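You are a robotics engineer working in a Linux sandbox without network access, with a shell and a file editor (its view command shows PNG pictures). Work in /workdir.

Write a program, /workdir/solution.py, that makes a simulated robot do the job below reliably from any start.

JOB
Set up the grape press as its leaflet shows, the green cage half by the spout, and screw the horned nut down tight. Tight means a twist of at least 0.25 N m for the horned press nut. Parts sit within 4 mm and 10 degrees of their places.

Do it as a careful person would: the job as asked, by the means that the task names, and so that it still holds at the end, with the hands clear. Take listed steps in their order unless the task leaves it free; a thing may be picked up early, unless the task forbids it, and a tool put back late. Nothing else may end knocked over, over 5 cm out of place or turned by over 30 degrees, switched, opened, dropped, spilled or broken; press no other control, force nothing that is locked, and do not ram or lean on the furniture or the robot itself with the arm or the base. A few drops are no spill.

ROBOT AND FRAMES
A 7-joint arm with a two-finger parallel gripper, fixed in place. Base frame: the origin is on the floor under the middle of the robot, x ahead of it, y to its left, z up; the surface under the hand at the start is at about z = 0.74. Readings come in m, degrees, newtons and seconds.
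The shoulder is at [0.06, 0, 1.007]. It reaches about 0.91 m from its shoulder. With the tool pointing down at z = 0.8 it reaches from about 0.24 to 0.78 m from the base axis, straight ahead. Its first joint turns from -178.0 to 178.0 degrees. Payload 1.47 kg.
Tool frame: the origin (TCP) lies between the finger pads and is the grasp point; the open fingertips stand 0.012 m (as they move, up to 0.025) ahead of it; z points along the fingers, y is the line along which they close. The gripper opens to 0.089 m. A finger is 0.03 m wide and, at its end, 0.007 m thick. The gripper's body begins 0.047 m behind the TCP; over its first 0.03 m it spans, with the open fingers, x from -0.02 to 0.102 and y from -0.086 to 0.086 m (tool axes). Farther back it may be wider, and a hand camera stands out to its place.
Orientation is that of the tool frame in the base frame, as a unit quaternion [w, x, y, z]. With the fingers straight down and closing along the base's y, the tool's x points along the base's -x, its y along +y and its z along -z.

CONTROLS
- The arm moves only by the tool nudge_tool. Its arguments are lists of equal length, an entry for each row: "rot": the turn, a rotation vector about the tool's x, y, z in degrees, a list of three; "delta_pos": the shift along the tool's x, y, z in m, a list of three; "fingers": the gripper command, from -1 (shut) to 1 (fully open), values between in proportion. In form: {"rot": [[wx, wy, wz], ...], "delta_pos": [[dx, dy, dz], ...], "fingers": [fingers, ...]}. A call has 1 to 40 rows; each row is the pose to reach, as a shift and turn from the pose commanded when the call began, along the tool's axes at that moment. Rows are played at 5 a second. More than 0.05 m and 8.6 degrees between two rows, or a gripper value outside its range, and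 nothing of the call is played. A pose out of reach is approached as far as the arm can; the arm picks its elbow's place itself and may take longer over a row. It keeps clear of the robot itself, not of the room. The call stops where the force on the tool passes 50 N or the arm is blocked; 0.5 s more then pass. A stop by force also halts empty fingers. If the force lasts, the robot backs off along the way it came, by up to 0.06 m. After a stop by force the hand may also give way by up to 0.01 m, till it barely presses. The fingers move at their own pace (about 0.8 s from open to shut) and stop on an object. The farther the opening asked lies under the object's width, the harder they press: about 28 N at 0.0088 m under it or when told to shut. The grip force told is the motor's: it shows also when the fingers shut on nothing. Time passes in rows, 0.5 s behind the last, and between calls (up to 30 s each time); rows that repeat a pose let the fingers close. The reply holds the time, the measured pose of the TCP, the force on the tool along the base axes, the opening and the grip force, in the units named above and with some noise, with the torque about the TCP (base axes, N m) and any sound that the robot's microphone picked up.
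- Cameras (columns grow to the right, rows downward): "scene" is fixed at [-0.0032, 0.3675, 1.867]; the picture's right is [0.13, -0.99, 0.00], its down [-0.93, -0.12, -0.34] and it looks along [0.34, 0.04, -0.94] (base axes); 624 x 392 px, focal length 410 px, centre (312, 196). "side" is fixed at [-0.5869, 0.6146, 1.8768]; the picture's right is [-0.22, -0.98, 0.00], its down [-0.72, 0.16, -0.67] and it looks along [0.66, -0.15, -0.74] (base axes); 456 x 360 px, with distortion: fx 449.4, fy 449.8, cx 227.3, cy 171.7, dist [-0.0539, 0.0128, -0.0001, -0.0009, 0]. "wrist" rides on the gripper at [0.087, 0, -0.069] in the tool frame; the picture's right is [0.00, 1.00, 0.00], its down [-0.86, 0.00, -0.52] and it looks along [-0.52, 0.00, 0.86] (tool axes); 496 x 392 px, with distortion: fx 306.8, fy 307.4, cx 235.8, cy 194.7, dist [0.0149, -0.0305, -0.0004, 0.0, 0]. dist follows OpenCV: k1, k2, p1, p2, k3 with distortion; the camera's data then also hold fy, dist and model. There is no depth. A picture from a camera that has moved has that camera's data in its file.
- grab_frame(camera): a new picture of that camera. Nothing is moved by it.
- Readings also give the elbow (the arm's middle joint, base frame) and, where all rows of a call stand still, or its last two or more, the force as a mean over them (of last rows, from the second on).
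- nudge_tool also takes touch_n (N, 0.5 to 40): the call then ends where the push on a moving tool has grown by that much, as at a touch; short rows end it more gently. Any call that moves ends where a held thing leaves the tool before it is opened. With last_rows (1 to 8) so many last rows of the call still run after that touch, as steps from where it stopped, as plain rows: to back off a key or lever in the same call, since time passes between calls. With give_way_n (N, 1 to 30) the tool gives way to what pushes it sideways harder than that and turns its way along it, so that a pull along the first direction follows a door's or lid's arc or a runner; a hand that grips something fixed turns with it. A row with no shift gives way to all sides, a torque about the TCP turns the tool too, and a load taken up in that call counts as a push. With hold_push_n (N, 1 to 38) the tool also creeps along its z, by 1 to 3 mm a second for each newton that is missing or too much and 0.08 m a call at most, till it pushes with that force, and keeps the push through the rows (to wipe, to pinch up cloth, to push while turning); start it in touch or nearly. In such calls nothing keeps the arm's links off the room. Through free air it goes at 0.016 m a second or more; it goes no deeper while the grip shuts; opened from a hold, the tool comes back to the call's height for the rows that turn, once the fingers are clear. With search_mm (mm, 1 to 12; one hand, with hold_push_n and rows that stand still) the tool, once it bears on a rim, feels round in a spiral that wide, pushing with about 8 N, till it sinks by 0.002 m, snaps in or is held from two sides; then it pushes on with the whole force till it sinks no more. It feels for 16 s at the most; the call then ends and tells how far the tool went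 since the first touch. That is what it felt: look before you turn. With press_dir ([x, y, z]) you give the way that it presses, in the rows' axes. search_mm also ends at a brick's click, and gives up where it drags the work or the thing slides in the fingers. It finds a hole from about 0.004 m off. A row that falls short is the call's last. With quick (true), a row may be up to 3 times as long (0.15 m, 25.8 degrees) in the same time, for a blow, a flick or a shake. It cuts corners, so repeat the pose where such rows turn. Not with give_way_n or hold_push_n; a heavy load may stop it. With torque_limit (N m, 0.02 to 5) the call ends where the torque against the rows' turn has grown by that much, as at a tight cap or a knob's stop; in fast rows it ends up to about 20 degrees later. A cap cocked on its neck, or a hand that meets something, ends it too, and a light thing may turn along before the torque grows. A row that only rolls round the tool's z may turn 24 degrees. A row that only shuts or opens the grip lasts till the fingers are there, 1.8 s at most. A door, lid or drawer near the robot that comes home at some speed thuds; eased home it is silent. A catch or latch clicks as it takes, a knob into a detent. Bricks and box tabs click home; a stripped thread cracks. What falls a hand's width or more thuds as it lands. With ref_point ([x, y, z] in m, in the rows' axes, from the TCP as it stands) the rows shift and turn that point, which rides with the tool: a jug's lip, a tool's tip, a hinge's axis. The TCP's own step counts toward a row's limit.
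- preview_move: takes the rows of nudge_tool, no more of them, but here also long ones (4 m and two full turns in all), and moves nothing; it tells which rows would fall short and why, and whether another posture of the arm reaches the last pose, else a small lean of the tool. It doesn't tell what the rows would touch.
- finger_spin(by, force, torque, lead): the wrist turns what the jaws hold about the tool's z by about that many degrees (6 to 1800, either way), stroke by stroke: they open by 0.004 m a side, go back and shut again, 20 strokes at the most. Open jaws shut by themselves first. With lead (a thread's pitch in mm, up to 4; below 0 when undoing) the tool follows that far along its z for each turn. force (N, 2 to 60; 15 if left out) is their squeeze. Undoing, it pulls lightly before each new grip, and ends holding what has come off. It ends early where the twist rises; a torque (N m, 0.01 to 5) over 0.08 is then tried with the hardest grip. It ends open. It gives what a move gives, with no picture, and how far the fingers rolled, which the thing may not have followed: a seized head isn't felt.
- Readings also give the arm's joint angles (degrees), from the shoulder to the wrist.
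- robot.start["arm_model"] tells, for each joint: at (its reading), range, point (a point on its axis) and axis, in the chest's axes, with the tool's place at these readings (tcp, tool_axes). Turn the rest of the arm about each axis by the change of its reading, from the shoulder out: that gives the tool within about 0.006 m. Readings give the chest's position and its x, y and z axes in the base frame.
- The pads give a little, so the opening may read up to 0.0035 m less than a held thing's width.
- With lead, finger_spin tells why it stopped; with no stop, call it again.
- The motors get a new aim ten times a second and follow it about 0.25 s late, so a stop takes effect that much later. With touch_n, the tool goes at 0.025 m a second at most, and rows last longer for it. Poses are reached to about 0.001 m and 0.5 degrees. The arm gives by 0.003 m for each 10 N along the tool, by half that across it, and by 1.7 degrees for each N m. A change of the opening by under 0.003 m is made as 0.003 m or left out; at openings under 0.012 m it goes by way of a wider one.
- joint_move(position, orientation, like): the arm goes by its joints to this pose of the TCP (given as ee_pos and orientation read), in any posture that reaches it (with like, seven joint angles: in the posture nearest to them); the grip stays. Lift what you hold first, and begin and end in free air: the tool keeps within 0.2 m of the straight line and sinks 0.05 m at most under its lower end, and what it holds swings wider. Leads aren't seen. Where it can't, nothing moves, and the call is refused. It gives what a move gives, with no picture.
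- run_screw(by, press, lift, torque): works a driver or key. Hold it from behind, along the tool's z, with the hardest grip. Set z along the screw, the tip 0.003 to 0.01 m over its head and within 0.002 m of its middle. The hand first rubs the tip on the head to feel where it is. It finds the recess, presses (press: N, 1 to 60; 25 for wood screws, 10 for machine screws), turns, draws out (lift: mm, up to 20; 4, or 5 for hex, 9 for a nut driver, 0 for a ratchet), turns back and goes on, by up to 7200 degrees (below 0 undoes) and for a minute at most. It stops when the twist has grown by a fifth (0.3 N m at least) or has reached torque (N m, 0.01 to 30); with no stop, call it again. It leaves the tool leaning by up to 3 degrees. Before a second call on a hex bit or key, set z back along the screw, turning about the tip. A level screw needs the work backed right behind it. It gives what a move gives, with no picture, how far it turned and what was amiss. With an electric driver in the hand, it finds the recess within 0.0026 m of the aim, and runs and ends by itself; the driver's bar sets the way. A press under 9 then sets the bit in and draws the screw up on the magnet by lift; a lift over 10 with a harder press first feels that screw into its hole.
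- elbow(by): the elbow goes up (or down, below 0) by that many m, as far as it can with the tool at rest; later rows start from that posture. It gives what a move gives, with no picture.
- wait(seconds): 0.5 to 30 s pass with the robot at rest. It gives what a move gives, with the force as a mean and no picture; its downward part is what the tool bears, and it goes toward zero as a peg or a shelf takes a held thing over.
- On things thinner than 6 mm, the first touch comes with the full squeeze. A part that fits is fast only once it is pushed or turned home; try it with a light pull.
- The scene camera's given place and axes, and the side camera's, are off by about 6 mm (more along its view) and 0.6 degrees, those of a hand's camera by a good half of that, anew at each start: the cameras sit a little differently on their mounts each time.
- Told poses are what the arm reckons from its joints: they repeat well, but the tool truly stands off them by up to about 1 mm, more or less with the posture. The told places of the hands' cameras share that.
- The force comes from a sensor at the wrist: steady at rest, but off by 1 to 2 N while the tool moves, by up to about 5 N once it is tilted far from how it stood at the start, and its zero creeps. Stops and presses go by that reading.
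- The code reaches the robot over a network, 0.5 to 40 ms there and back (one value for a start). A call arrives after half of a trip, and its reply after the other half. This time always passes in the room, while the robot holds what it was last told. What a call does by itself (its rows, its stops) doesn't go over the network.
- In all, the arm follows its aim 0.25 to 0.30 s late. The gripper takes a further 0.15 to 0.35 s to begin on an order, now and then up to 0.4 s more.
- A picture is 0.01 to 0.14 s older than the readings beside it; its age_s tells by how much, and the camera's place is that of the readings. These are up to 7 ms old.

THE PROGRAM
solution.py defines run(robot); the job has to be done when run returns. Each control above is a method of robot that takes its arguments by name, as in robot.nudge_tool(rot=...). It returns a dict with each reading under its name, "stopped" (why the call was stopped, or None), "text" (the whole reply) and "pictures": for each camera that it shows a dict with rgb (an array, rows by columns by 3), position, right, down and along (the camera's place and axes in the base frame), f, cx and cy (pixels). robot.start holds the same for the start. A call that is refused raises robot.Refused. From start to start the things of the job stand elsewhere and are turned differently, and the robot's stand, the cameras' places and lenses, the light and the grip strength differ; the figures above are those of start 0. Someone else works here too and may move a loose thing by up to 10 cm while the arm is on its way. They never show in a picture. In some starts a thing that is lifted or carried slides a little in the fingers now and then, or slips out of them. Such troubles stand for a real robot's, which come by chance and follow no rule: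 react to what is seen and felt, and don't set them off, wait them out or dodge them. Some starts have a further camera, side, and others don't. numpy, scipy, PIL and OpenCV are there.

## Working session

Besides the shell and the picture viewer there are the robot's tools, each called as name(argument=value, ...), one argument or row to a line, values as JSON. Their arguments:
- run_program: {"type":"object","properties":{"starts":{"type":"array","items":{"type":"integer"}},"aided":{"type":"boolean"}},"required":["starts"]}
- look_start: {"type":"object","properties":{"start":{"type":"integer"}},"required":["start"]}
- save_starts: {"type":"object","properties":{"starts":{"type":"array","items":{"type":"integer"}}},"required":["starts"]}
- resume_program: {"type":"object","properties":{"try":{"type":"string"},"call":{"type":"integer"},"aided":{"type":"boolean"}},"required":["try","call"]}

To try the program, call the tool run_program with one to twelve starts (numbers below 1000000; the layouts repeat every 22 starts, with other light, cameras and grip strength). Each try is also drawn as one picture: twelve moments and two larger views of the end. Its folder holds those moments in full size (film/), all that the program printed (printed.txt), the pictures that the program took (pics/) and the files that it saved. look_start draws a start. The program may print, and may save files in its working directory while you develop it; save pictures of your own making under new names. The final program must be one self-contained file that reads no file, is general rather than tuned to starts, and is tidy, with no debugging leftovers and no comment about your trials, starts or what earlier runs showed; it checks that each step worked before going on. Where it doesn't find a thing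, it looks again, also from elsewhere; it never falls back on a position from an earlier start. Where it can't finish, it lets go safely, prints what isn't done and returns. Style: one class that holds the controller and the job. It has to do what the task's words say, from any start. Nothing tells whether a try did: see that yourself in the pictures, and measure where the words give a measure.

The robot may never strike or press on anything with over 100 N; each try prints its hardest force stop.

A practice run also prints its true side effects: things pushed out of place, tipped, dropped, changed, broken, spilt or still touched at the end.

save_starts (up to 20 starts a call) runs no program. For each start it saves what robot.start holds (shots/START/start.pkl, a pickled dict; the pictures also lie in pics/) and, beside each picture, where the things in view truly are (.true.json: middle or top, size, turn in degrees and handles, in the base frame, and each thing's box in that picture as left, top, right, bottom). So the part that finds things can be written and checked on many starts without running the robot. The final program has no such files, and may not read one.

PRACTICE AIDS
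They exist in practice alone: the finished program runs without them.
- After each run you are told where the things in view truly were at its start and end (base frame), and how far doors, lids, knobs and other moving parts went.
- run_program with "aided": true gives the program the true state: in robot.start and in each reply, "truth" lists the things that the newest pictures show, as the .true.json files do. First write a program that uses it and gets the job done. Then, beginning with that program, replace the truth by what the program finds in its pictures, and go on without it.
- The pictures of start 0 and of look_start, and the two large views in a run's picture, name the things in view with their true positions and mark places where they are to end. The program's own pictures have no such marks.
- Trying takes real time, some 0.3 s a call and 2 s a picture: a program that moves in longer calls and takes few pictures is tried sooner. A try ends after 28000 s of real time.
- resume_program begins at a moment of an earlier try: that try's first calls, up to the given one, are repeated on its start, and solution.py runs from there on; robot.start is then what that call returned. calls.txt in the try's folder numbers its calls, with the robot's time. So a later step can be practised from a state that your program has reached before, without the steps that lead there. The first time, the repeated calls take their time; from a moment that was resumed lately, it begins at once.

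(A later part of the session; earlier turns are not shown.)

run_program(
  starts=[22,23,25,26,27,28,30,31,32,38,39,40],
)

```text
start 22: the program ran to its end; ended at 1612 s after 848 calls; force stops 0; side effects: none; picture: runs/041_start22/film.png
truly, at the start (base frame, m): black-banded cage half middle [0.285, 0.693, 0.781], turned -76.0 degrees; green-banded cage half middle [0.151, 0.603, 0.781], turned -45.0 degrees; half-moon board middle [0.539, 0.393, 0.756], turned -65.0 degrees; half-moon board middle [0.719, 0.216, 0.756], turned -58.0 degrees; press block middle [0.436, 0.305, 0.752], turned 73.0 degrees; press block middle [0.489, 0.25, 0.752], turned 43.0 degrees; press block middle [0.544, 0.226, 0.752], turned 39.0 degrees; press block middle [0.564, 0.179, 0.752], turned 48.0 degrees; press block middle [0.606, 0.136, 0.752], turned 39.0 degrees; press block middle [0.666, 0.088, 0.752], turned 68.0 degrees; spindle sleeve middle [0.263, 0.254, 0.77], turned -52.0 degrees; red pressure plate middle [0.11, 0.519, 0.75], turned -48.0 degrees; brass thrust ring middle [0.198, 0.416, 0.744], turned -34.0 degrees; cage pin middle [0.428, 0.144, 0.779], turned -45.0 degrees; cage pin middle [0.459, 0.114, 0.779], turned -45.0 degrees; brass spout strainer middle [0.495, 0.078, 0.775], turned 45.0 degrees
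truly, at the end (base frame, m): black-banded cage half middle [0.401, 0.471, 0.817], turned 135.0 degrees; green-banded cage half middle [0.349, 0.419, 0.817], turned -44.0 degrees; half-moon board middle [0.399, 0.471, 0.792], turned -45.0 degrees; half-moon board middle [0.35, 0.42, 0.792], turned 134.0 degrees; press block middle [0.396, 0.425, 0.802], turned -139.0 degrees; press block middle [0.356, 0.467, 0.802], turned 48.0 degrees; press block middle [0.396, 0.464, 0.826], turned -48.0 degrees; press block middle [0.355, 0.428, 0.826], turned 133.0 degrees; press block middle [0.358, 0.467, 0.85], turned 41.0 degrees; press block middle [0.395, 0.427, 0.85], turned 42.0 degrees; spindle sleeve middle [0.375, 0.446, 0.806], turned 38.0 degrees; red pressure plate middle [0.374, 0.447, 0.871], turned -49.0 degrees; brass thrust ring middle [0.376, 0.446, 0.886], turned -53.0 degrees; cage pin middle [0.443, 0.378, 0.833], turned -179.0 degrees; cage pin middle [0.306, 0.513, 0.833], turned -121.0 degrees; brass spout strainer middle [0.292, 0.362, 0.796], turned 135.0 degrees
The press is set up and tight.

start 23: the program ran to its end; ended at 2035 s after 1044 calls; force stops 0; side effects: none; picture: runs/041_start23/film.png
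truly, at the start (base frame, m): black-banded cage half middle [0.27, 0.638, 0.781], turned -44.0 degrees; green-banded cage half middle [0.151, 0.603, 0.781], turned -45.0 degrees; half-moon board middle [0.552, 0.379, 0.756], turned -10.0 degrees; half-moon board middle [0.704, 0.241, 0.756], turned -37.0 degrees; press block middle [0.414, 0.315, 0.752], turned 40.0 degrees; press block middle [0.463, 0.271, 0.752], turned 36.0 degrees; press block middle [0.51, 0.207, 0.752], turned 37.0 degrees; press block middle [0.587, 0.201, 0.752], turned 55.0 degrees; press block middle [0.626, 0.161, 0.752], turned 38.0 degrees; press block middle [0.635, 0.048, 0.752], turned 47.0 degrees; spindle sleeve middle [0.335, 0.222, 0.77], turned -33.0 degrees; red pressure plate middle [0.115, 0.5, 0.75], turned -65.0 degrees; brass thrust ring middle [0.227, 0.448, 0.744], turned -74.0 degrees; cage pin middle [0.428, 0.144, 0.779], turned -45.0 degrees; cage pin middle [0.459, 0.114, 0.779], turned -45.0 degrees; brass spout strainer middle [0.495, 0.078, 0.775], turned 45.0 degrees
truly, at the end (base frame, m): black-banded cage half middle [0.401, 0.472, 0.817], turned 135.0 degrees; green-banded cage half middle [0.349, 0.42, 0.817], turned -45.0 degrees; half-moon board middle [0.4, 0.471, 0.792], turned -45.0 degrees; half-moon board middle [0.349, 0.42, 0.792], turned 135.0 degrees; press block middle [0.395, 0.425, 0.85], turned 47.0 degrees; press block middle [0.396, 0.426, 0.802], turned 41.0 degrees; press block middle [0.355, 0.467, 0.802], turned 48.0 degrees; press block middle [0.394, 0.466, 0.826], turned 133.0 degrees; press block middle [0.355, 0.429, 0.826], turned -46.0 degrees; press block middle [0.357, 0.466, 0.85], turned 42.0 degrees; spindle sleeve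 middle [0.375, 0.445, 0.806], turned -63.0 degrees; red pressure plate middle [0.375, 0.446, 0.872], turned -48.0 degrees; brass thrust ring middle [0.376, 0.446, 0.886], turned 163.0 degrees; cage pin middle [0.443, 0.378, 0.833], turned 180.0 degrees; cage pin middle [0.307, 0.513, 0.833], turned 90.0 degrees; brass spout strainer middle [0.292, 0.362, 0.795], turned 135.0 degrees
The press is set up and tight.

start 25: the program ran to its end; ended at 1729 s after 887 calls; force stops 0; side effects: none; picture: runs/041_start25/film.png
truly, at the start (base frame, m): black-banded cage half middle [0.216, 0.715, 0.781], turned -34.0 degrees; green-banded cage half middle [0.178, 0.548, 0.781], turned -52.0 degrees; half-moon board middle [0.534, 0.42, 0.756], turned -60.0 degrees; half-moon board middle [0.713, 0.317, 0.756], turned -25.0 degrees; press block middle [0.432, 0.317, 0.752], turned 50.0 degrees; press block middle [0.443, 0.252, 0.752], turned 33.0 degrees; press block middle [0.537, 0.258, 0.752], turned 38.0 degrees; press block middle [0.549, 0.171, 0.752], turned 34.0 degrees; press block middle [0.584, 0.122, 0.752], turned 43.0 degrees; press block middle [0.637, 0.067, 0.752], turned 46.0 degrees; spindle sleeve middle [0.348, 0.214, 0.77], turned -61.0 degrees; red pressure plate middle [0.096, 0.461, 0.75], turned -54.0 degrees; brass thrust ring middle [0.227, 0.316, 0.744], turned -51.0 degrees; cage pin middle [0.428, 0.144, 0.779], turned -45.0 degrees; cage pin middle [0.459, 0.114, 0.779], turned -45.0 degrees; brass spout strainer middle [0.495, 0.078, 0.775], turned 45.0 degrees
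truly, at the end (base frame, m): black-banded cage half middle [0.401, 0.471, 0.817], turned 134.0 degrees; green-banded cage half middle [0.348, 0.419, 0.817], turned -46.0 degrees; half-moon board middle [0.4, 0.47, 0.792], turned -45.0 degrees; half-moon board middle [0.35, 0.421, 0.792], turned 135.0 degrees; press block middle [0.355, 0.466, 0.802], turned -131.0 degrees; press block middle [0.396, 0.425, 0.802], turned 40.0 degrees; press block middle [0.394, 0.464, 0.826], turned -47.0 degrees; press block middle [0.357, 0.425, 0.826], turned -47.0 degrees; press block middle [0.357, 0.464, 0.85], turned 43.0 degrees; press block middle [0.394, 0.427, 0.85], turned 42.0 degrees; spindle sleeve middle [0.375, 0.445, 0.806], turned -61.0 degrees; red pressure plate middle [0.376, 0.445, 0.871], turned 132.0 degrees; brass thrust ring middle [0.376, 0.445, 0.886], turned -39.0 degrees; cage pin middle [0.442, 0.376, 0.833], turned -180.0 degrees; cage pin middle [0.308, 0.514, 0.833], turned -60.0 degrees; brass spout strainer middle [0.292, 0.362, 0.795], turned -45.0 degrees
The press is set up and tight.

start 26: the program ran to its end; ended at 1652 s after 856 calls; force stops 0; side effects: none; picture: runs/041_start26/film.png
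truly, at the start (base frame, m): black-banded cage half middle [0.211, 0.709, 0.781], turned -48.0 degrees; green-banded cage half middle [0.149, 0.586, 0.781], turned -40.0 degrees; half-moon board middle [0.586, 0.363, 0.756], turned -34.0 degrees; half-moon board middle [0.72, 0.196, 0.756], turned -59.0 degrees; press block middle [0.421, 0.312, 0.752], turned 66.0 degrees; press block middle [0.474, 0.25, 0.752], turned 27.0 degrees; press block middle [0.549, 0.223, 0.752], turned 45.0 degrees; press block middle [0.564, 0.179, 0.752], turned 48.0 degrees; press block middle [0.593, 0.13, 0.752], turned 61.0 degrees; press block middle [0.596, 0.021, 0.752], turned 50.0 degrees; spindle sleeve middle [0.356, 0.253, 0.77], turned -57.0 degrees; red pressure plate middle [0.062, 0.473, 0.75], turned -50.0 degrees; brass thrust ring middle [0.204, 0.321, 0.744], turned -13.0 degrees; cage pin middle [0.428, 0.144, 0.779], turned -45.0 degrees; cage pin middle [0.459, 0.114, 0.779], turned -45.0 degrees; brass spout strainer middle [0.495, 0.078, 0.775], turned 45.0 degrees
truly, at the end (base frame, m): black-banded cage half middle [0.401, 0.471, 0.817], turned 135.0 degrees; green-banded cage half middle [0.349, 0.419, 0.817], turned -45.0 degrees; half-moon board middle [0.4, 0.471, 0.792], turned -45.0 degrees; half-moon board middle [0.35, 0.421, 0.792], turned 135.0 degrees; press block middle [0.396, 0.424, 0.802], turned -139.0 degrees; press block middle [0.355, 0.465, 0.802], turned -140.0 degrees; press block middle [0.394, 0.426, 0.85], turned 42.0 degrees; press block middle [0.357, 0.467, 0.85], turned -139.0 degrees; press block middle [0.394, 0.466, 0.826], turned -47.0 degrees; press block middle [0.355, 0.429, 0.826], turned 133.0 degrees; spindle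 sleeve middle [0.375, 0.446, 0.806], turned 153.0 degrees; red pressure plate middle [0.375, 0.446, 0.871], turned -50.0 degrees; brass thrust ring middle [0.375, 0.446, 0.886], turned -108.0 degrees; cage pin middle [0.443, 0.376, 0.833], turned -180.0 degrees; cage pin middle [0.307, 0.513, 0.833], turned -30.0 degrees; brass spout strainer middle [0.292, 0.363, 0.795], turned -45.0 degrees
The press is set up and tight.

start 27: the program ran to its end; ended at 1803 s after 904 calls; force stops 0; side effects: none; picture: runs/041_start27/film.png
truly, at the start (base frame, m): black-banded cage half middle [0.19, 0.761, 0.781], turned -26.0 degrees; green-banded cage half middle [0.05, 0.703, 0.781], turned -43.0 degrees; half-moon board middle [0.47, 0.476, 0.756], turned -46.0 degrees; half-moon board middle [0.623, 0.273, 0.756], turned -37.0 degrees; press block middle [0.317, 0.313, 0.752], turned 63.0 degrees; press block middle [0.409, 0.308, 0.752], turned 45.0 degrees; press block middle [0.455, 0.29, 0.752], turned 46.0 degrees; press block middle [0.472, 0.235, 0.752], turned 36.0 degrees; press block middle [0.513, 0.193, 0.752], turned 40.0 degrees; press block middle [0.594, 0.144, 0.752], turned 47.0 degrees; spindle sleeve middle [0.279, 0.395, 0.77], turned -11.0 degrees; red pressure plate middle [0.003, 0.542, 0.75], turned -47.0 degrees; brass thrust ring middle [0.18, 0.508, 0.744], turned -57.0 degrees; cage pin middle [0.358, 0.215, 0.779], turned -45.0 degrees; cage pin middle [0.388, 0.185, 0.779], turned -45.0 degrees; brass spout strainer middle [0.424, 0.148, 0.775], turned 45.0 degrees
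truly, at the end (base frame, m): black-banded cage half middle [0.331, 0.543, 0.817], turned 135.0 degrees; green-banded cage half middle [0.278, 0.491, 0.817], turned -45.0 degrees; half-moon board middle [0.328, 0.541, 0.792], turned -45.0 degrees; half-moon board middle [0.28, 0.491, 0.792], turned 135.0 degrees; press block middle [0.326, 0.496, 0.802], turned 42.0 degrees; press block middle [0.321, 0.535, 0.826], turned 135.0 degrees; press block middle [0.286, 0.496, 0.826], turned -45.0 degrees; press block middle [0.283, 0.536, 0.802], turned -139.0 degrees; press block middle [0.286, 0.535, 0.85], turned 45.0 degrees; press block middle [0.324, 0.497, 0.85], turned 45.0 degrees; spindle sleeve middle [0.305, 0.516, 0.806], turned 94.0 degrees; red pressure plate middle [0.304, 0.516, 0.872], turned 135.0 degrees; brass thrust ring middle [0.305, 0.515, 0.886], turned 138.0 degrees; cage pin middle [0.372, 0.45, 0.833], turned 180.0 degrees; cage pin middle [0.236, 0.584, 0.833], turned 60.0 degrees; brass spout strainer middle [0.22, 0.432, 0.795], turned -45.0 degrees
The press is set up and tight.

start 28: the program ran to its end; ended at 1845 s after 952 calls; force stops 0; side effects: none; picture: runs/041_start28/film.png
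truly, at the start (base frame, m): black-banded cage half middle [0.305, 0.705, 0.781], turned -36.0 degrees; green-banded cage half middle [0.212, 0.608, 0.781], turned -41.0 degrees; half-moon board middle [0.546, 0.397, 0.756], turned -26.0 degrees; half-moon board middle [0.685, 0.222, 0.756], turned -52.0 degrees; press block middle [0.385, 0.246, 0.752], turned 51.0 degrees; press block middle [0.493, 0.255, 0.752], turned 36.0 degrees; press block middle [0.519, 0.21, 0.752], turned 47.0 degrees; press block middle [0.545, 0.159, 0.752], turned 49.0 degrees; press block middle [0.6, 0.128, 0.752], turned 50.0 degrees; press block middle [0.624, 0.079, 0.752], turned 50.0 degrees; spindle sleeve middle [0.278, 0.223, 0.77], turned -34.0 degrees; red pressure plate middle [0.106, 0.519, 0.75], turned -43.0 degrees; brass thrust ring middle [0.213, 0.386, 0.744], turned -54.0 degrees; cage pin middle [0.428, 0.144, 0.779], turned -45.0 degrees; cage pin middle [0.459, 0.114, 0.779], turned -45.0 degrees; brass spout strainer middle [0.495, 0.078, 0.775], turned 45.0 degrees
truly, at the end (base frame, m): black-banded cage half middle [0.401, 0.472, 0.817], turned 135.0 degrees; green-banded cage half middle [0.349, 0.419, 0.817], turned -45.0 degrees; half-moon board middle [0.4, 0.47, 0.792], turned -45.0 degrees; half-moon board middle [0.351, 0.42, 0.792], turned 135.0 degrees; press block middle [0.397, 0.425, 0.802], turned 41.0 degrees; press block middle [0.394, 0.464, 0.826], turned 133.0 degrees; press block middle [0.356, 0.467, 0.802], turned 40.0 degrees; press block middle [0.357, 0.427, 0.826], turned -47.0 degrees; press block middle [0.358, 0.467, 0.85], turned 41.0 degrees; press block middle [0.394, 0.426, 0.85], turned 42.0 degrees; spindle sleeve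 middle [0.376, 0.445, 0.806], turned 68.0 degrees; red pressure plate middle [0.375, 0.445, 0.871], turned -50.0 degrees; brass thrust ring middle [0.375, 0.447, 0.886], turned 31.0 degrees; cage pin middle [0.308, 0.513, 0.833], turned -129.0 degrees; cage pin middle [0.443, 0.377, 0.833], turned 165.0 degrees; brass spout strainer middle [0.291, 0.361, 0.795], turned 135.0 degrees
The press is set up and tight.

start 30: the program ran to its end; ended at 1704 s after 877 calls; force stops 0; side effects: none; picture: runs/041_start30/film.png
truly, at the start (base frame, m): black-banded cage half middle [0.298, 0.627, 0.781], turned -53.0 degrees; green-banded cage half middle [0.171, 0.565, 0.781], turned -51.0 degrees; half-moon board middle [0.519, 0.371, 0.756], turned -41.0 degrees; half-moon board middle [0.745, 0.225, 0.756], turned -79.0 degrees; press block middle [0.449, 0.29, 0.752], turned 39.0 degrees; press block middle [0.482, 0.238, 0.752], turned 48.0 degrees; press block middle [0.525, 0.217, 0.752], turned 46.0 degrees; press block middle [0.563, 0.185, 0.752], turned 40.0 degrees; press block middle [0.601, 0.131, 0.752], turned 40.0 degrees; press block middle [0.639, 0.043, 0.752], turned 26.0 degrees; spindle sleeve middle [0.357, 0.295, 0.77], turned -25.0 degrees; red pressure plate middle [0.101, 0.478, 0.75], turned -47.0 degrees; brass thrust ring middle [0.247, 0.429, 0.744], turned -80.0 degrees; cage pin middle [0.428, 0.144, 0.779], turned -45.0 degrees; cage pin middle [0.459, 0.114, 0.779], turned -45.0 degrees; brass spout strainer middle [0.495, 0.078, 0.775], turned 45.0 degrees
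truly, at the end (base frame, m): black-banded cage half middle [0.401, 0.472, 0.817], turned 135.0 degrees; green-banded cage half middle [0.349, 0.419, 0.817], turned -45.0 degrees; half-moon board middle [0.4, 0.47, 0.792], turned -45.0 degrees; half-moon board middle [0.35, 0.42, 0.792], turned 135.0 degrees; press block middle [0.396, 0.426, 0.802], turned 41.0 degrees; press block middle [0.356, 0.467, 0.802], turned 48.0 degrees; press block middle [0.395, 0.465, 0.826], turned 132.0 degrees; press block middle [0.355, 0.429, 0.826], turned 132.0 degrees; press block middle [0.358, 0.468, 0.85], turned 40.0 degrees; press block middle [0.393, 0.427, 0.85], turned 41.0 degrees; spindle sleeve middle [0.376, 0.446, 0.806], turned 5.0 degrees; red pressure plate middle [0.375, 0.446, 0.871], turned -50.0 degrees; brass thrust ring middle [0.376, 0.446, 0.886], turned 94.0 degrees; cage pin middle [0.443, 0.377, 0.833], turned 180.0 degrees; cage pin middle [0.307, 0.513, 0.833], turned 75.0 degrees; brass spout strainer middle [0.292, 0.362, 0.795], turned 135.0 degrees
The press is set up and tight.

start 31: the program ran to its end; ended at 1534 s after 794 calls; force stops 0; side effects: none; picture: runs/041_start31/film.png
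truly, at the start (base frame, m): black-banded cage half middle [0.3, 0.71, 0.781], turned -46.0 degrees; green-banded cage half middle [0.121, 0.6, 0.781], turned -43.0 degrees; half-moon board middle [0.544, 0.44, 0.756], turned -41.0 degrees; half-moon board middle [0.694, 0.209, 0.756], turned -44.0 degrees; press block middle [0.444, 0.286, 0.752], turned 56.0 degrees; press block middle [0.481, 0.244, 0.752], turned 43.0 degrees; press block middle [0.533, 0.228, 0.752], turned 51.0 degrees; press block middle [0.622, 0.307, 0.752], turned 45.0 degrees; press block middle [0.581, 0.156, 0.752], turned 43.0 degrees; press block middle [0.592, 0.076, 0.752], turned 26.0 degrees; spindle sleeve middle [0.252, 0.287, 0.77], turned -82.0 degrees; red pressure plate middle [0.099, 0.481, 0.75], turned -36.0 degrees; brass thrust ring middle [0.228, 0.439, 0.744], turned -8.0 degrees; cage pin middle [0.428, 0.144, 0.779], turned -45.0 degrees; cage pin middle [0.459, 0.114, 0.779], turned -45.0 degrees; brass spout strainer middle [0.495, 0.078, 0.775], turned 45.0 degrees
truly, at the end (base frame, m): black-banded cage half middle [0.4, 0.473, 0.817], turned 135.0 degrees; green-banded cage half middle [0.349, 0.42, 0.817], turned -45.0 degrees; half-moon board middle [0.4, 0.47, 0.792], turned -45.0 degrees; half-moon board middle [0.351, 0.421, 0.792], turned 135.0 degrees; press block middle [0.396, 0.426, 0.802], turned 41.0 degrees; press block middle [0.354, 0.466, 0.802], turned -131.0 degrees; press block middle [0.392, 0.465, 0.826], turned 135.0 degrees; press block middle [0.356, 0.428, 0.826], turned -45.0 degrees; press block middle [0.356, 0.464, 0.85], turned 46.0 degrees; press block middle [0.395, 0.427, 0.85], turned 46.0 degrees; spindle sleeve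 middle [0.375, 0.447, 0.806], turned -51.0 degrees; red pressure plate middle [0.375, 0.445, 0.872], turned 136.0 degrees; brass thrust ring middle [0.375, 0.445, 0.886], turned -157.0 degrees; cage pin middle [0.443, 0.378, 0.833], turned 180.0 degrees; cage pin middle [0.306, 0.513, 0.833], turned -15.0 degrees; brass spout strainer middle [0.291, 0.362, 0.795], turned 135.0 degrees
The press is set up and tight.

start 32: the program ran to its end; ended at 356 s after 149 calls; force stops 0; side effects: none; picture: runs/041_start32/film.png
truly, at the start (base frame, m): black-banded cage half middle [0.219, 0.727, 0.781], turned -48.0 degrees; green-banded cage half middle [0.152, 0.614, 0.781], turned -40.0 degrees; half-moon board middle [0.538, 0.379, 0.756], turned -60.0 degrees; half-moon board middle [0.689, 0.221, 0.756], turned -28.0 degrees; press block middle [0.406, 0.292, 0.752], turned 37.0 degrees; press block middle [0.47, 0.252, 0.752], turned 48.0 degrees; press block middle [0.495, 0.207, 0.752], turned 49.0 degrees; press block middle [0.553, 0.188, 0.752], turned 48.0 degrees; press block middle [0.591, 0.151, 0.752], turned 44.0 degrees; press block middle [0.638, 0.06, 0.752], turned 40.0 degrees; spindle sleeve middle [0.361, 0.324, 0.77], turned -69.0 degrees; red pressure plate middle [0.111, 0.503, 0.75], turned -42.0 degrees; brass thrust ring middle [0.174, 0.44, 0.744], turned -74.0 degrees; cage pin middle [0.428, 0.144, 0.779], turned -45.0 degrees; cage pin middle [0.459, 0.114, 0.779], turned -45.0 degrees; brass spout strainer middle [0.495, 0.078, 0.775], turned 45.0 degrees
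truly, at the end (base frame, m): black-banded cage half middle [0.219, 0.727, 0.781], turned -48.0 degrees; green-banded cage half middle [0.152, 0.614, 0.781], turned -40.0 degrees; half-moon board middle [0.538, 0.379, 0.756], turned -60.0 degrees; half-moon board middle [0.689, 0.221, 0.756], turned -28.0 degrees; press block middle [0.438, 0.297, 0.752], turned 45.0 degrees; press block middle [0.47, 0.252, 0.752], turned 48.0 degrees; press block middle [0.495, 0.207, 0.752], turned 49.0 degrees; press block middle [0.553, 0.188, 0.752], turned 48.0 degrees; press block middle [0.591, 0.151, 0.752], turned 44.0 degrees; press block middle [0.638, 0.06, 0.752], turned 40.0 degrees; spindle sleeve middle [0.361, 0.324, 0.77], turned -69.0 degrees; red pressure plate middle [0.111, 0.503, 0.75], turned -42.0 degrees; brass thrust ring middle [0.174, 0.44, 0.744], turned -74.0 degrees; cage pin middle [0.428, 0.144, 0.779], turned -45.0 degrees; cage pin middle [0.459, 0.114, 0.779], turned -45.0 degrees; brass spout strainer middle [0.291, 0.363, 0.795], turned -45.0 degrees
gave up 1: no way was found to take the sleeve

start 38: the program ran to its end; ended at 1738 s after 879 calls; force stops 0; side effects: none; picture: runs/041_start38/film.png
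truly, at the start (base frame, m): black-banded cage half middle [0.22, 0.699, 0.781], turned -43.0 degrees; green-banded cage half middle [0.162, 0.581, 0.781], turned -40.0 degrees; half-moon board middle [0.555, 0.369, 0.756], turned -53.0 degrees; half-moon board middle [0.734, 0.228, 0.756], turned -54.0 degrees; press block middle [0.329, 0.312, 0.752], turned 35.0 degrees; press block middle [0.483, 0.269, 0.752], turned 44.0 degrees; press block middle [0.516, 0.231, 0.752], turned 52.0 degrees; press block middle [0.637, 0.304, 0.752], turned 40.0 degrees; press block middle [0.623, 0.183, 0.752], turned 32.0 degrees; press block middle [0.566, 0.02, 0.752], turned 20.0 degrees; spindle sleeve middle [0.362, 0.233, 0.77], turned -15.0 degrees; red pressure plate middle [0.081, 0.481, 0.75], turned -54.0 degrees; brass thrust ring middle [0.172, 0.387, 0.744], turned -71.0 degrees; cage pin middle [0.428, 0.144, 0.779], turned -45.0 degrees; cage pin middle [0.459, 0.114, 0.779], turned -45.0 degrees; brass spout strainer middle [0.495, 0.078, 0.775], turned 45.0 degrees
truly, at the end (base frame, m): black-banded cage half middle [0.401, 0.471, 0.817], turned 135.0 degrees; green-banded cage half middle [0.348, 0.42, 0.817], turned -45.0 degrees; half-moon board middle [0.4, 0.47, 0.792], turned -45.0 degrees; half-moon board middle [0.351, 0.421, 0.792], turned 135.0 degrees; press block middle [0.395, 0.425, 0.802], turned -140.0 degrees; press block middle [0.354, 0.465, 0.802], turned -132.0 degrees; press block middle [0.355, 0.427, 0.826], turned -45.0 degrees; press block middle [0.393, 0.465, 0.826], turned -46.0 degrees; press block middle [0.356, 0.465, 0.85], turned -137.0 degrees; press block middle [0.393, 0.426, 0.85], turned 42.0 degrees; spindle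 sleeve middle [0.376, 0.445, 0.806], turned -59.0 degrees; red pressure plate middle [0.375, 0.445, 0.872], turned 132.0 degrees; brass thrust ring middle [0.375, 0.445, 0.886], turned -119.0 degrees; cage pin middle [0.443, 0.378, 0.833], turned -180.0 degrees; cage pin middle [0.306, 0.514, 0.833], turned 46.0 degrees; brass spout strainer middle [0.293, 0.362, 0.795], turned -45.0 degrees
The press is set up and tight.

start 39: the program ran to its end; ended at 1881 s after 962 calls; force stops 0; side effects: none; picture: runs/041_start39/film.png
truly, at the start (base frame, m): black-banded cage half middle [0.275, 0.651, 0.781], turned -44.0 degrees; green-banded cage half middle [0.127, 0.605, 0.781], turned -39.0 degrees; half-moon board middle [0.551, 0.384, 0.756], turned -37.0 degrees; half-moon board middle [0.773, 0.315, 0.756], turned -35.0 degrees; press block middle [0.419, 0.254, 0.752], turned 45.0 degrees; press block middle [0.483, 0.25, 0.752], turned 43.0 degrees; press block middle [0.506, 0.209, 0.752], turned 46.0 degrees; press block middle [0.559, 0.174, 0.752], turned 56.0 degrees; press block middle [0.66, 0.193, 0.752], turned 35.0 degrees; press block middle [0.712, 0.17, 0.752], turned 39.0 degrees; spindle sleeve middle [0.301, 0.265, 0.77], turned -29.0 degrees; red pressure plate middle [0.081, 0.479, 0.75], turned -27.0 degrees; brass thrust ring middle [0.2, 0.327, 0.744], turned -48.0 degrees; cage pin middle [0.428, 0.144, 0.779], turned -45.0 degrees; cage pin middle [0.459, 0.114, 0.779], turned -45.0 degrees; brass spout strainer middle [0.495, 0.078, 0.775], turned 45.0 degrees
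truly, at the end (base frame, m): black-banded cage half middle [0.401, 0.472, 0.817], turned 135.0 degrees; green-banded cage half middle [0.348, 0.42, 0.817], turned -45.0 degrees; half-moon board middle [0.4, 0.47, 0.792], turned -45.0 degrees; half-moon board middle [0.35, 0.422, 0.792], turned 135.0 degrees; press block middle [0.396, 0.425, 0.802], turned -139.0 degrees; press block middle [0.394, 0.466, 0.826], turned -47.0 degrees; press block middle [0.355, 0.429, 0.826], turned 133.0 degrees; press block middle [0.356, 0.467, 0.802], turned -132.0 degrees; press block middle [0.359, 0.466, 0.85], turned -138.0 degrees; press block middle [0.394, 0.427, 0.85], turned 43.0 degrees; spindle sleeve middle [0.375, 0.446, 0.806], turned -119.0 degrees; red pressure plate middle [0.375, 0.446, 0.871], turned -48.0 degrees; brass thrust ring middle [0.375, 0.446, 0.886], turned -141.0 degrees; cage pin middle [0.443, 0.378, 0.833], turned -180.0 degrees; cage pin middle [0.306, 0.514, 0.833], turned 60.0 degrees; brass spout strainer middle [0.292, 0.363, 0.796], turned -45.0 degrees
The press is set up and tight.

start 40: the program ran to its end; ended at 1668 s after 872 calls; force stops 0; side effects: none; picture: runs/041_start40/film.png
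truly, at the start (base frame, m): black-banded cage half middle [0.235, 0.694, 0.781], turned -54.0 degrees; green-banded cage half middle [0.172, 0.556, 0.781], turned -48.0 degrees; half-moon board middle [0.535, 0.398, 0.756], turned -61.0 degrees; half-moon board middle [0.7, 0.236, 0.756], turned -44.0 degrees; press block middle [0.359, 0.267, 0.752], turned 47.0 degrees; press block middle [0.485, 0.259, 0.752], turned 51.0 degrees; press block middle [0.508, 0.203, 0.752], turned 51.0 degrees; press block middle [0.576, 0.19, 0.752], turned 48.0 degrees; press block middle [0.58, 0.124, 0.752], turned 41.0 degrees; press block middle [0.581, 0.049, 0.752], turned 58.0 degrees; spindle sleeve middle [0.25, 0.247, 0.77], turned -50.0 degrees; red pressure plate middle [0.058, 0.469, 0.75], turned -42.0 degrees; brass thrust ring middle [0.135, 0.416, 0.744], turned -34.0 degrees; cage pin middle [0.428, 0.144, 0.779], turned -45.0 degrees; cage pin middle [0.459, 0.114, 0.779], turned -45.0 degrees; brass spout strainer middle [0.495, 0.078, 0.775], turned 45.0 degrees
truly, at the end (base frame, m): black-banded cage half middle [0.401, 0.472, 0.817], turned 135.0 degrees; green-banded cage half middle [0.348, 0.419, 0.817], turned -45.0 degrees; half-moon board middle [0.401, 0.47, 0.792], turned -45.0 degrees; half-moon board middle [0.352, 0.42, 0.792], turned 135.0 degrees; press block middle [0.396, 0.425, 0.802], turned 40.0 degrees; press block middle [0.357, 0.467, 0.802], turned 47.0 degrees; press block middle [0.395, 0.465, 0.826], turned 132.0 degrees; press block middle [0.355, 0.428, 0.826], turned 132.0 degrees; press block middle [0.358, 0.467, 0.85], turned -140.0 degrees; press block middle [0.394, 0.428, 0.85], turned 42.0 degrees; spindle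 sleeve middle [0.376, 0.446, 0.806], turned -50.0 degrees; red pressure plate middle [0.375, 0.446, 0.871], turned -50.0 degrees; brass thrust ring middle [0.376, 0.446, 0.886], turned -39.0 degrees; cage pin middle [0.442, 0.377, 0.833], turned 180.0 degrees; cage pin middle [0.307, 0.514, 0.833], turned 0.0 degrees; brass spout strainer middle [0.292, 0.362, 0.796], turned -45.0 degrees
The press is set up and tight.
```

```bash
cd /workdir; python3 sm.py 041; cut -c1-220 runs/041_start32/log.txt | sed -n '14,140p' | grep -v "pic "
```

```text
041_start22 last step 17 
  s3 @140 p32 carry: board slipped out of fingers now board[-25 372 0|-169] todo 14; 
  s4 slide6/4
041_start23 last step 17 
  s11 catch1 @390 p78 put: green did not go down to its seat now green[10 -270 0|0] todo 6; catch1 @445 p89 put: green did not go down to its seat now green[11 -270 0|0] todo 6; catch1 @502 p96 grasp: hand did not get to its place (stopped in row 5: force on t now green[16 -325 0|0] todo 6; catch1 @527 p104 put: green did not go down to its seat now green[17 -326 0|0] todo 6; catch1 @582 p114 put: green did not go down to its seat now green[20 -327 0|0] todo 6; catch1
041_start25 last step 17 
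  s6 catch1 @236 p48 grasp: hand did not get to its place (stopped in row 11: force on  now block[-51 297 0|176] todo 11; 
  s11 slide5/1 
  s12 catch1 
  s13 catch1 
  s14 @536 p101 carry: plate slipped out of fingers now plate[177 -196 0|-96] todo 3;
041_start26 last step 17 
  s14 @495 p93 carry: plate slipped out of fingers now plate[201 -239 0|-94] todo 3;
041_start27 last step 17 
  s3 @141 p31 grasp: fingers closed to 0 mm on board now board[-21 492 0|-169] todo 14; 
  s10 staged:black slide5/1 
  s14 slide4/0 
  s15 staged:ring
041_start28 last step 17 
  s1 @73 p21 carry: sleeve slipped out of fingers now sleeve[201 19 12|86 90 0] todo 16; 
  s12 @454 p87 carry: pin slipped out of fingers now pin[44 123 3|168 86 0] todo 5; 
  s13 staged:pin @538 p102 carry: pin slipped out of fingers now pin[51 123 3|123 86 -0] todo 4;
041_start30 last step 17 
  s3 staged:board 
  s15 staged:ring
041_start31 last step 17 
  s3 slide14/1 
  s16 slide5/1
041_start32 last step 1 
  s1 staged:block staged:block @133 p29 plan: no way was found to take sleeve now todo 16; @149 p33 plan: no way was found to take sleeve GAVE UP 1;
041_start38 last step 17 
  s6 @244 p49 grasp: fingers closed to 0 mm on block now block[55 313 0|-169] todo 11; 
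  s8 slide15/1 
  s14 @522 p97 carry: plate slipped out of fingers now plate[101 -121 0|-154] todo 3;
041_start39 last step 17 
  s0 @42 p16 carry: strainer slipped out of fingers now strainer[101 119 1|-90 85 -0] todo 17; staged:strainer 
  s3 staged:board 
  s5 @329 p65 grasp: block does not lie in fingers as it should now block[-25 304 0|-168] todo 12; 
  s8 slide5/0 
  s12 slide6/1
041_start40 last step 17 
  s8 @298 p60 grasp: block does not lie in fingers as it should now block[-17 377 0|178] todo 9; 
  s9 @356 p71 carry: block slipped out of fingers now block[97 343 0|-99] todo 8; 
  s16 slide4/0
    press [0.0 -0.0 0.0|0.0 0.0 0.0] 
    leaflet [0.0 -0.0 0.0|0.0 0.0 0.0] 
    green [1.6 -280.6 0.0|5.1 0.0 0.0] 
    black [-125.6 -306.5 0.0|-3.4 0.0 0.0] 
    board [-30.5 391.6 0.0|-163.1 0.0 0.0] 
    board [-34.8 153.9 0.0|165.5 0.0 0.0] 
    block [55.3 361.7 0.0|179.5 0.0 0.0] 
    block [86.9 131.1 0.0|171.7 0.0 0.0] 
    block [86.4 459.0 0.0|175.0 0.0 0.0] 
    block [56.0 307.8 0.0|-176.5 0.0 0.0] 
    block [83.5 253.6 0.0|-175.5 0.0 0.0] 
    block [69.3 204.2 0.0|-177.3 0.0 0.0] 
    rack [175.1 299.2 0.0|-90.0 0.0 0.0] 
    plate [146.1 -227.3 0.0|-87.1 0.0 0.0] 
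    nut [187.3 -350.6 0.0|-93.9 0.0 0.0] 
    strainer [175.1 345.8 16.0|-90.5 0.0 0.0] 
    pin [174.8 294.2 0.0|135.0 0.0 0.0] 
    pin [175.4 251.7 0.0|135.0 0.0 0.0] 
    ring [145.5 -138.4 0.0|135.0 0.0 0.0] 
    sleeve [95.3 75.9 0.0|135.0 0.0 0.0] 
  missing []
  (survey took 36.8s cpu)
=== step 0 after call 42
> fit_in strainer in the spout
> plan strainer in the spout
  plan strainer [175.1 345.8 16.0|-90.5 0.0 0.0] lean 0 app None pads [ 0.  0. 33.] [90.  0.] tcp 42.9 open 22 cost 4.1 seat [118.0 -0.0 36.2|180.0 0.0 0.0]
> grasp 
  refit strainer 0.41 n82 [ 0.39 -0.5   0.    0.1  -0.05  0.2 ] -> [175.2 346.4 16.0|-90.3 -0.0 -0.1]
  51 nudge4 t117.6 [175.8 346.2 58.7|-0.6 0.1 -179.9] F[-0.3, 0.1, 0.4] w7.7 
  grasp strainer 0.39 n29 [ 0.15  0.4   0.01 -0.02 -0.   -0.01]
> lift
> put strainer in the spout 
  way 55 175,346,51 123,308,44 93,275,45 87,245,45 93,215,45 107,168,45 118,99,63 118,0,72
  fits [ 0.59 ] press 0.68 n333 [-0.25 -0.2   0.09  0.    0.    0.  ] inhand [-0.8  0.1  0.1  0.2  0.6 -0. ] -> held [117.3 -0.8 72.6|179.8 -0.2 0.9]
  67 nudge14 t155.2 [118.0 -0.4 78.9|-90.3 0.5 179.7] F[-0.4, 0.1, 0.9] w7.7 touch_n=3 STOP stopped in row 13: the force on the tool changed by as much 
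  fits [ 0.48 ] press 0.65 n159 [ 0.06 -0.38  0.29  0.    0.    0.  ] inhand [-0.8  0.1  0.2  0.2  1.3 -0. ] -> held [117.7 -0.0 35.9|179.8 -0.1 0.9]
> release
  refit strainer 0.65 n72 [-0.39  1.35 -0.04  0.09 -0.74 -0.01] -> [117.1 -0.7 36.2|179.7 -0.6 -0.5]
=== step 1 after call 75
> fit_in sleeve on the spindle
> plan sleeve on the spindle
  plan block [86.9 131.1 0.0|171.7 0.0 0.0] lean 0 app None pads [40.  0. 20.] [0. 0.] tcp 30.0 open 29.0 cost -1.0 seat [60.0 150.0 0.0|180.0 0.0 0.0]
  (plan took 48.0s cpu)
> grasp 
  refit block 0.92 n114 [ 0.   -0.01 -0.15  0.    0.    0.08] -> [87.0 131.1 -0.1|171.8 0.0 0.0]
  85 nudge4 t217.5 [48.3 136.6 30.2|171.9 -0.2 179.9] F[0.0, -0.2, 0.5] w24.0 
  grasp block 0.69 n38 [-0.44 -0.44 -0.02  0.02 -0.01  0.09]
> lift
> put block 
  way 8 87,131,23 83,134,23 79,136,23 75,139,21 71,142,21 67,144,21 63,147,21 59,149,21
  fits [ 0.73 ] press 0.60 n105 [-0.08 -0.47  0.05  0.    0.    0.  ] inhand [ 0.2  0.   0.3 -0.1  0.3 -0.1] -> held [60.3 150.2 20.4|180.0 -0.4 -0.1]
  96 nudge12 t230.5 [20.4 150.4 30.2|179.9 0.1 -180.0] F[-0.3, 0.0, 1.0] w24.0 touch_n=3 STOP stopped in row 12: the force on the tool changed by as much 
  fits [ 0.66 ] press 0.38 n42 [-0.   -0.26  0.01  0.    0.    0.  ] inhand [ 0.2  0.   0.5 -0.1  0.4 -0.1] -> held [60.0 150.3 -0.6|180.0 -0.4 0.1]
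> release
  refit block 0.92 n113 [-0.51  0.98 -0.13  0.    0.   -0.06] -> [59.8 149.4 -0.1|180.0 0.0 0.0]
=== step 1 after call 104
> fit_in sleeve on the spindle
> plan sleeve on the spindle
  plan block [59.8 149.4 0.0|180.0 0.0 0.0] lean 0 app None pads [-40.   0.  20.] [0. 0.] tcp 30.0 open 38 cost -1.0 seat [60.0 150.0 0.0|180.0 0.0 0.0]
  (plan took 41.7s cpu)
> grasp 
  refit block 0.97 n77 [ 0.53  0.56 -0.07  0.    0.    0.01] -> [59.0 149.4 -0.1|180.0 0.0 0.0]
  114 nudge4 t290.2 [99.2 149.4 30.0|179.9 -0.0 -179.9] F[-0.1, 0.3, 0.2] w24.0 
  grasp block 0.95 n55 [-0.12 -0.03  0.05 -0.01 -0.01 -0.02]
> lift
> put block 
  way 6 58,149,21 58,149,21 58,149,21 59,149,21 59,149,21 59,149,21 59,149,21 60,150,21
  fits [ 0.95 ] press 0.50 n60 [ 0.3  -0.05 -0.09  0.    0.    0.  ] inhand [ 0.1 -0.1 -0.1 -0.1  0.1 -0. ] -> held [60.4 149.8 20.8|179.9 -0.0 0.1]
  125 nudge12 t302.1 [100.0 150.2 29.6|179.9 0.1 -179.9] F[-0.2, 0.0, 0.3] w24.0 touch_n=3 STOP stopped in row 8: the force on the tool changed by as much a
  fits [ 0.94 ] press 0.34 n29 [-0.09  0.55  0.01  0.    0.    0.  ] inhand [ 0.2 -0.1 -0.1 -0.1 -0.  -0. ] -> held [59.7 150.2 -0.3|179.9 0.0 0.0]
> release
  refit block 0.96 n78 [-0.17  0.12 -0.04  0.    0.   -0.06] -> [59.7 150.0 -0.0|179.9 0.0 0.0]
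=== step 1 after call 133
> fit_in sleeve on the spindle
> plan sleeve on the spindle
! plan: no way was found to take the sleeve
! fit_in: no way was found to take the sleeve
=== step r after call 133
> recover
> let_go
  to do 16
# now todo 16
=== step 1 after call 149
> fit_in sleeve on the spindle
> plan sleeve on the spindle
! plan: no way was found to take the sleeve
! fit_in: no way was found to take the sleeve
# GAVE UP 1
=== step end
    press [0.0 -0.0 0.0|0.0 0.0 0.0] 
    leaflet [0.0 -0.0 0.0|0.0 0.0 0.0] 
    green [0.4 -282.1 0.0|5.8 0.0 0.0] 
    black [-126.6 -308.4 0.0|-3.2 0.0 0.0] 
    board [-30.7 391.6 0.0|-162.8 0.0 0.0] 
    board [-35.0 153.9 0.0|165.4 0.0 0.0] 
    block [55.2 361.5 0.0|179.5 0.0 0.0] 
    block [86.2 459.3 0.0|175.2 0.0 0.0] 
    block [55.7 307.9 0.0|-176.5 0.0 0.0] 
    block [83.3 253.8 0.0|-175.4 0.0 0.0] 
    block [69.3 204.2 0.0|-177.1 0.0 0.0] 
    rack [175.1 299.2 0.0|-90.0 0.0 0.0] 
    plate [145.8 -228.4 0.0|-86.9 0.0 0.0] 
    nut [187.3 -350.6 0.0|-93.9 0.0 0.0] 
    pin [174.6 294.0 0.0|135.0 0.0 0.0] 
```

```bash
cd /workdir && awk '/=== step 10 after/{f=1} /=== step 12 after/{f=0} f' runs/041_start23/log.txt | grep -v "  pic \|refit block\|refit board\|hunt\|refit str\|refit sle" | cut -c1-200 | head -120
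```

```text
=== step 10 after call 357
> fit_in black cage half
> plan black cage half
  plan black [-98.2 -211.1 0.0|1.2 0.0 0.0] lean 0 app None pads [76.5  0.  72. ] [90.  0.] tcp 85.0 open 25 cost 2.4 seat [0.0 0.0 36.2|180.0 0.0 0.0]
> grasp 
  refit black 0.59 n502 [-0.13  0.06 -0.08  0.    0.    0.03] -> [-98.2 -211.2 -0.1|1.2 0.0 0.0]
  367 nudge4 t728.1 [-21.8 -209.4 84.4|91.3 -0.0 179.9] F[-0.6, 0.5, 0.4] w12.8 
  grasp black 0.44 n336 [-0.85 -0.62 -0.02  0.2   0.18 -0.02]
> lift
> put black cage half 
  way 50 -96,-211,21 -120,-178,21 -111,-166,67 -84,-158,72 -53,-140,119 -30,-107,143 -15,-71,143 -8,0,143
  fits [ 0.57 ] press 0.69 n403 [-0.16 -0.19  0.12  0.    0.    0.  ] inhand [ 0.2  0.8 -0.8 -0.4 -0.5 -0.1] -> held [-8.1 -0.3 143.1|-179.9 -0.3 -0.1]
  fits [ 0.5 ] press 0.56 n183 [-0.11  0.13 -0.09  0.    0.    0.  ] inhand [ 0.3  0.8 -0.4 -0.3 -0.2 -0.1] -> held [-8.7 -0.4 63.8|-179.8 -0.3 0.2]
  382 nudge12 t758.6 [-75.6 -0.6 120.6|-90.0 -0.2 -179.6] F[-0.7, 0.4, -1.7] w12.8 touch_n=3 STOP stopped in row 12: the force on the tool changed by as much 
  fits [ 0.46 ] press 0.59 n158 [ 0.07  0.18 -0.09  0.    0.    0.  ] inhand [ 0.2  0.8 -0.4 -0.4 -0.2 -0.1] -> held [-0.3 -0.8 36.0|-179.8 -0.2 -0.0]
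> release
  refit black 0.62 n477 [ 0.28  0.09 -0.    0.    0.   -0.01] -> [-0.3 -0.8 36.2|-180.0 0.0 0.0]
=== step 11 after call 390
> fit_in green cage half
> plan green cage half
  plan green [10.3 -269.9 0.0|0.1 0.0 0.0] lean 0 app None pads [76.5  0.  72. ] [-90.   0.] tcp 85.0 open 25 cost 2.4 seat [0.0 0.0 36.2|0.0 0.0 0.0]
> grasp 
  refit green 0.58 n532 [-0.07  0.1  -0.    0.    0.   -0.14] -> [10.3 -270.0 -0.0|-0.1 0.0 0.0]
  400 nudge4 t787.7 [86.8 -270.3 85.1|-90.2 0.1 180.0] F[-0.9, 1.1, 0.2] w12.8 
  grasp green 0.43 n349 [-0.69 -0.87 -0.02 -0.21 -0.16  0.22]
> lift
> put green cage half 
  way 25 11,-269,29 46,-262,40 71,-232,40 89,-170,41 90,-117,95 77,-51,95 56,-15,96 11,0,72
  fits [ 0.58 ] press 0.73 n254 [ 0.    0.06 -0.08  0.    0.    0.  ] inhand [-0.5 -0.9  0.4  0.4 -0.1 -0.2] -> held [12.6 -0.1 72.1|0.2 -0.2 0.1]
  409 nudge12 t803.2 [76.1 -0.5 134.8|-90.1 -0.2 179.6] F[-0.9, 0.6, -2.0] w12.8 touch_n=6 STOP stopped in row 11: the force on the tool changed by as much 
  fits [ 0.58 ] press 0.69 n259 [-0.02 -0.06 -0.07  0.    0.    0.  ] inhand [-0.6 -0.8  0.5  0.6 -0.2 -0.3] -> held [-0.2 0.5 64.3|0.2 -0.1 0.0]
  414 nudge12 t809.0 [76.4 -0.9 135.1|-90.1 -0.2 179.6] F[-0.8, 0.8, -1.9] w12.8 touch_n=6 STOP stopped in row 9: the force on the tool changed by as much a
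! put: the green did not go down to its seat
! fit_in: the green did not go down to its seat
=== step r after call 415
> recover
> let_go
> put green 
  way 31 0,0,143 46,-42,142 67,-95,95 69,-150,71 54,-215,41 36,-255,40 19,-276,21 11,-269,21
  fits [ 0.5 ] press 0.00 n0 [0. 0. 0. 0. 0. 0.] inhand [-0.6 -0.9  0.3  0.6 -0.5 -0.3] -> held [11.3 -269.5 22.2|0.1 0.2 0.7]
  424 nudge12 t834.3 [86.7 -270.6 85.3|-90.2 -0.3 179.6] F[-0.6, 0.9, -1.3] w12.8 touch_n=3 STOP stopped in row 11: the force on the tool changed by as much 
  fits [ 0.48 ] press 0.00 n0 [0. 0. 0. 0. 0. 0.] inhand [-0.6 -0.8  0.4  0.5 -0.5 -0.3] -> held [10.8 -270.3 -0.0|0.1 -0.1 0.2]
> release
  refit black 0.41 n736 [ 0.06 -0.1   0.16  0.    0.    0.06] -> [-0.3 -0.7 36.4|-179.9 0.0 0.0]
  to do 6
  (check_seated took 46.0s cpu)
# now green[10.9 -270.7 0.0|0.1 0.0 0.0] todo 6
  (recover took 47.9s cpu)
=== step 11 after call 445
> fit_in green cage half
> plan green cage half
  plan green [10.9 -270.7 0.0|0.1 0.0 0.0] lean 0 app None pads [76.5  0.  72. ] [90.  0.] tcp 85.0 open 25 cost 2.5 seat [0.0 0.0 36.2|0.0 0.0 0.0]
> grasp 
  refit green 0.58 n527 [-0.16  0.02 -0.07  0.    0.   -0.  ] -> [11.0 -270.8 -0.1|0.1 0.0 0.0]
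  454 nudge4 t910.5 [87.0 -270.7 85.3|90.2 0.0 179.7] F[-0.5, 1.4, 0.2] w12.8 
  grasp green 0.43 n337 [-0.79 -0.42 -0.04  0.17  0.09 -0.29]
> lift
> put green cage half 
  way 25 12,-271,29 47,-263,40 72,-233,40 89,-171,40 91,-117,96 77,-51,96 56,-15,96 11,0,84
  fits [ 0.57 ] press 0.70 n262 [-0.24  0.04 -0.22  0.    0.    0.  ] inhand [-0.7  0.8  0.7 -0.4 -0.3  0.4] -> held [12.9 0.2 83.6|-0.1 -0.5 0.1]
  fits [ 0.54 ] press 0.68 n239 [-0.1   0.11 -0.19  0.    0.    0.  ] inhand [-0.8  0.8  0.7 -0.5 -0.3  0.4] -> held [12.3 -0.1 64.1|-0.1 -0.2 -0.1]
  466 nudge13 t928.3 [75.4 0.9 135.5|90.3 -0.1 -179.9] F[-0.5, 0.6, -1.6] w12.8 touch_n=6 STOP stopped in row 11: the force on the tool changed by as much 
  fits [ 0.55 ] press 0.69 n248 [-0.04 -0.07 -0.24  0.    0.    0.  ] inhand [-0.7  0.8  0.8 -0.6 -0.2  0.4] -> held [0.4 0.5 63.1|-0.1 -0.3 -0.0]
  471 nudge12 t934.4 [76.3 0.4 134.8|90.4 -0.2 -179.7] F[-0.6, 0.8, -2.0] w12.8 touch_n=6 STOP stopped in row 11: the force on the tool changed by as much 
! put: the green did not go down to its seat
! fit_in: the green did not go down to its seat
=== step r after call 472
> recover
> let_go
> put green 
  way 31 0,0,143 46,-42,142 67,-95,95 69,-151,71 54,-216,41 36,-256,40 20,-278,21 11,-271,21
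  fits [ 0.53 ] press 0.00 n0 [0. 0. 0. 0. 0. 0.] inhand [-0.6  0.8  0.5 -0.7 -0.5  0.3] -> held [12.4 -271.6 21.7|0.3 -0.2 -0.3]
  481 nudge13 t959.8 [87.1 -270.6 85.4|90.5 -0.2 -179.6] F[-0.4, 0.7, -2.0] w12.8 touch_n=3 STOP stopped in row 11: the force on the tool changed by as much 
  fits [ 0.47 ] press 0.00 n0 [0. 0. 0. 0. 0. 0.] inhand [-0.8  0.8  0.8 -0.7 -0.5  0.4] -> held [11.3 -271.9 -0.4|0.2 -0.2 -0.2]
> release
  refit black 0.43 n712 [ 0.04 -0.3   0.11  0.    0.    0.04] -> [-0.1 -0.5 36.3|-179.9 0.0 0.0]
  to do 6
  (check_seated took 35.1s cpu)
# now green[11.9 -270.6 0.0|-0.2 0.0 0.0] todo 6
  (recover took 37.1s cpu)
=== step 11 after call 502
> fit_in green cage half
> plan green cage half
  plan green [11.9 -270.6 0.0|-0.2 0.0 0.0] lean 15 app None pads [76.5  0.  72. ] [-90.  15.] tcp 84.5 open 25 cost 2.8 seat [0.0 0.0 36.2|0.0 0.0 0.0]
> grasp 
  refit green 0.63 n360 [ 0.19  0.22  0.04  0.    0.   -0.01] -> [11.6 -270.6 0.0|-0.2 0.0 0.0]
  510 nudge13 t1033.0 [87.7 -275.1 110.0|-90.3 14.9 179.8] F[-0.4, 0.6, 0.8] w25.2 touch_n=5 STOP stopped in row 5: the force on the tool changed by as much a
! grasp: the hand did not get to its place (stopped in row 5: the force on the tool changed by as much as was asked; the commanded pose now lies on the row's line, as far along as the tool got)
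! fit_in: the hand did not get to its place (stopped in row 5: the force on the tool changed by as much as was asked; the commanded pose now lies on the row's line, as far along as the tool got)
=== step r after call 510
> recover
> let_go
  refit black 0.42 n724 [-0.04 -0.23  0.12  0.    0.   -0.02] -> [-0.1 -0.6 36.3|-180.0 0.0 0.0]
  to do 6
  (check_seated took 34.8s cpu)
# now green[16.5 -325.5 0.0|-0.5 0.0 0.0] todo 6
  (recover took 62.2s cpu)
=== step 11 after call 527
> fit_in green cage half
> plan green cage half
  plan green [16.5 -325.5 0.0|-0.5 0.0 0.0] lean 15 app None pads [76.5  0.  72. ] [90. 15.] tcp 84.5 open 25 cost 2.9 seat [0.0 0.0 36.2|0.0 0.0 0.0]
> grasp 
  refit green 0.65 n365 [ 0.06  0.11 -0.11  0.    0.   -0.01] -> [16.4 -325.6 -0.1|-0.5 0.0 0.0]
  536 nudge4 t1105.9 [92.9 -322.9 84.7|89.5 14.9 179.9] F[-0.6, 0.9, 0.2] w13.2 
  grasp green 0.52 n295 [-1.43  0.42  0.02  0.25 -0.02  0.08]
> lift
> put green cage half 
  way 29 17,-327,21 55,-307,30 80,-260,41 92,-197,42 92,-128,71 78,-65,95 51,-18,96 11,0,72
  fits [ 0.57 ] press 0.67 n204 [-0.07  0.33 -0.3   0.    0.    0.  ] inhand [-0.9  1.   0.7  0.2 -0.4 -0.1] -> held [11.9 -0.3 72.5|0.1 0.2 0.1]
  545 nudge12 t1122.0 [75.1 4.5 134.7|89.9 14.5 179.8] F[-0.2, 1.1, -2.3] w13.2 touch_n=6 STOP stopped in row 11: the force on the tool changed by as much 
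  fits [ 0.56 ] press 0.73 n231 [-0.21  0.09 -0.16  0.    0.    0.  ] inhand [-0.9  1.   0.7  0.3 -0.4 -0.1] -> held [-0.5 0.2 63.8|0.0 0.3 0.2]
  550 nudge12 t1128.1 [75.3 4.2 134.5|89.9 14.4 179.7] F[-0.6, 1.1, -2.2] w13.2 touch_n=6 STOP stopped in row 10: the force on the tool changed by as much 
! put: the green did not go down to its seat
! fit_in: the green did not go down to its seat
=== step r after call 551
> recover
> let_go
> put green 
  way 34 0,0,143 44,-45,142 69,-113,71 70,-184,42 59,-238,42 40,-293,30 23,-326,21 17,-326,21
  fits [ 0.57 ] press 0.00 n0 [0. 0. 0. 0. 0. 0.] inhand [-0.9  1.   0.6  0.4 -0.6 -0.2] -> held [16.8 -327.4 21.7|-0.2 0.4 -0.2]
```

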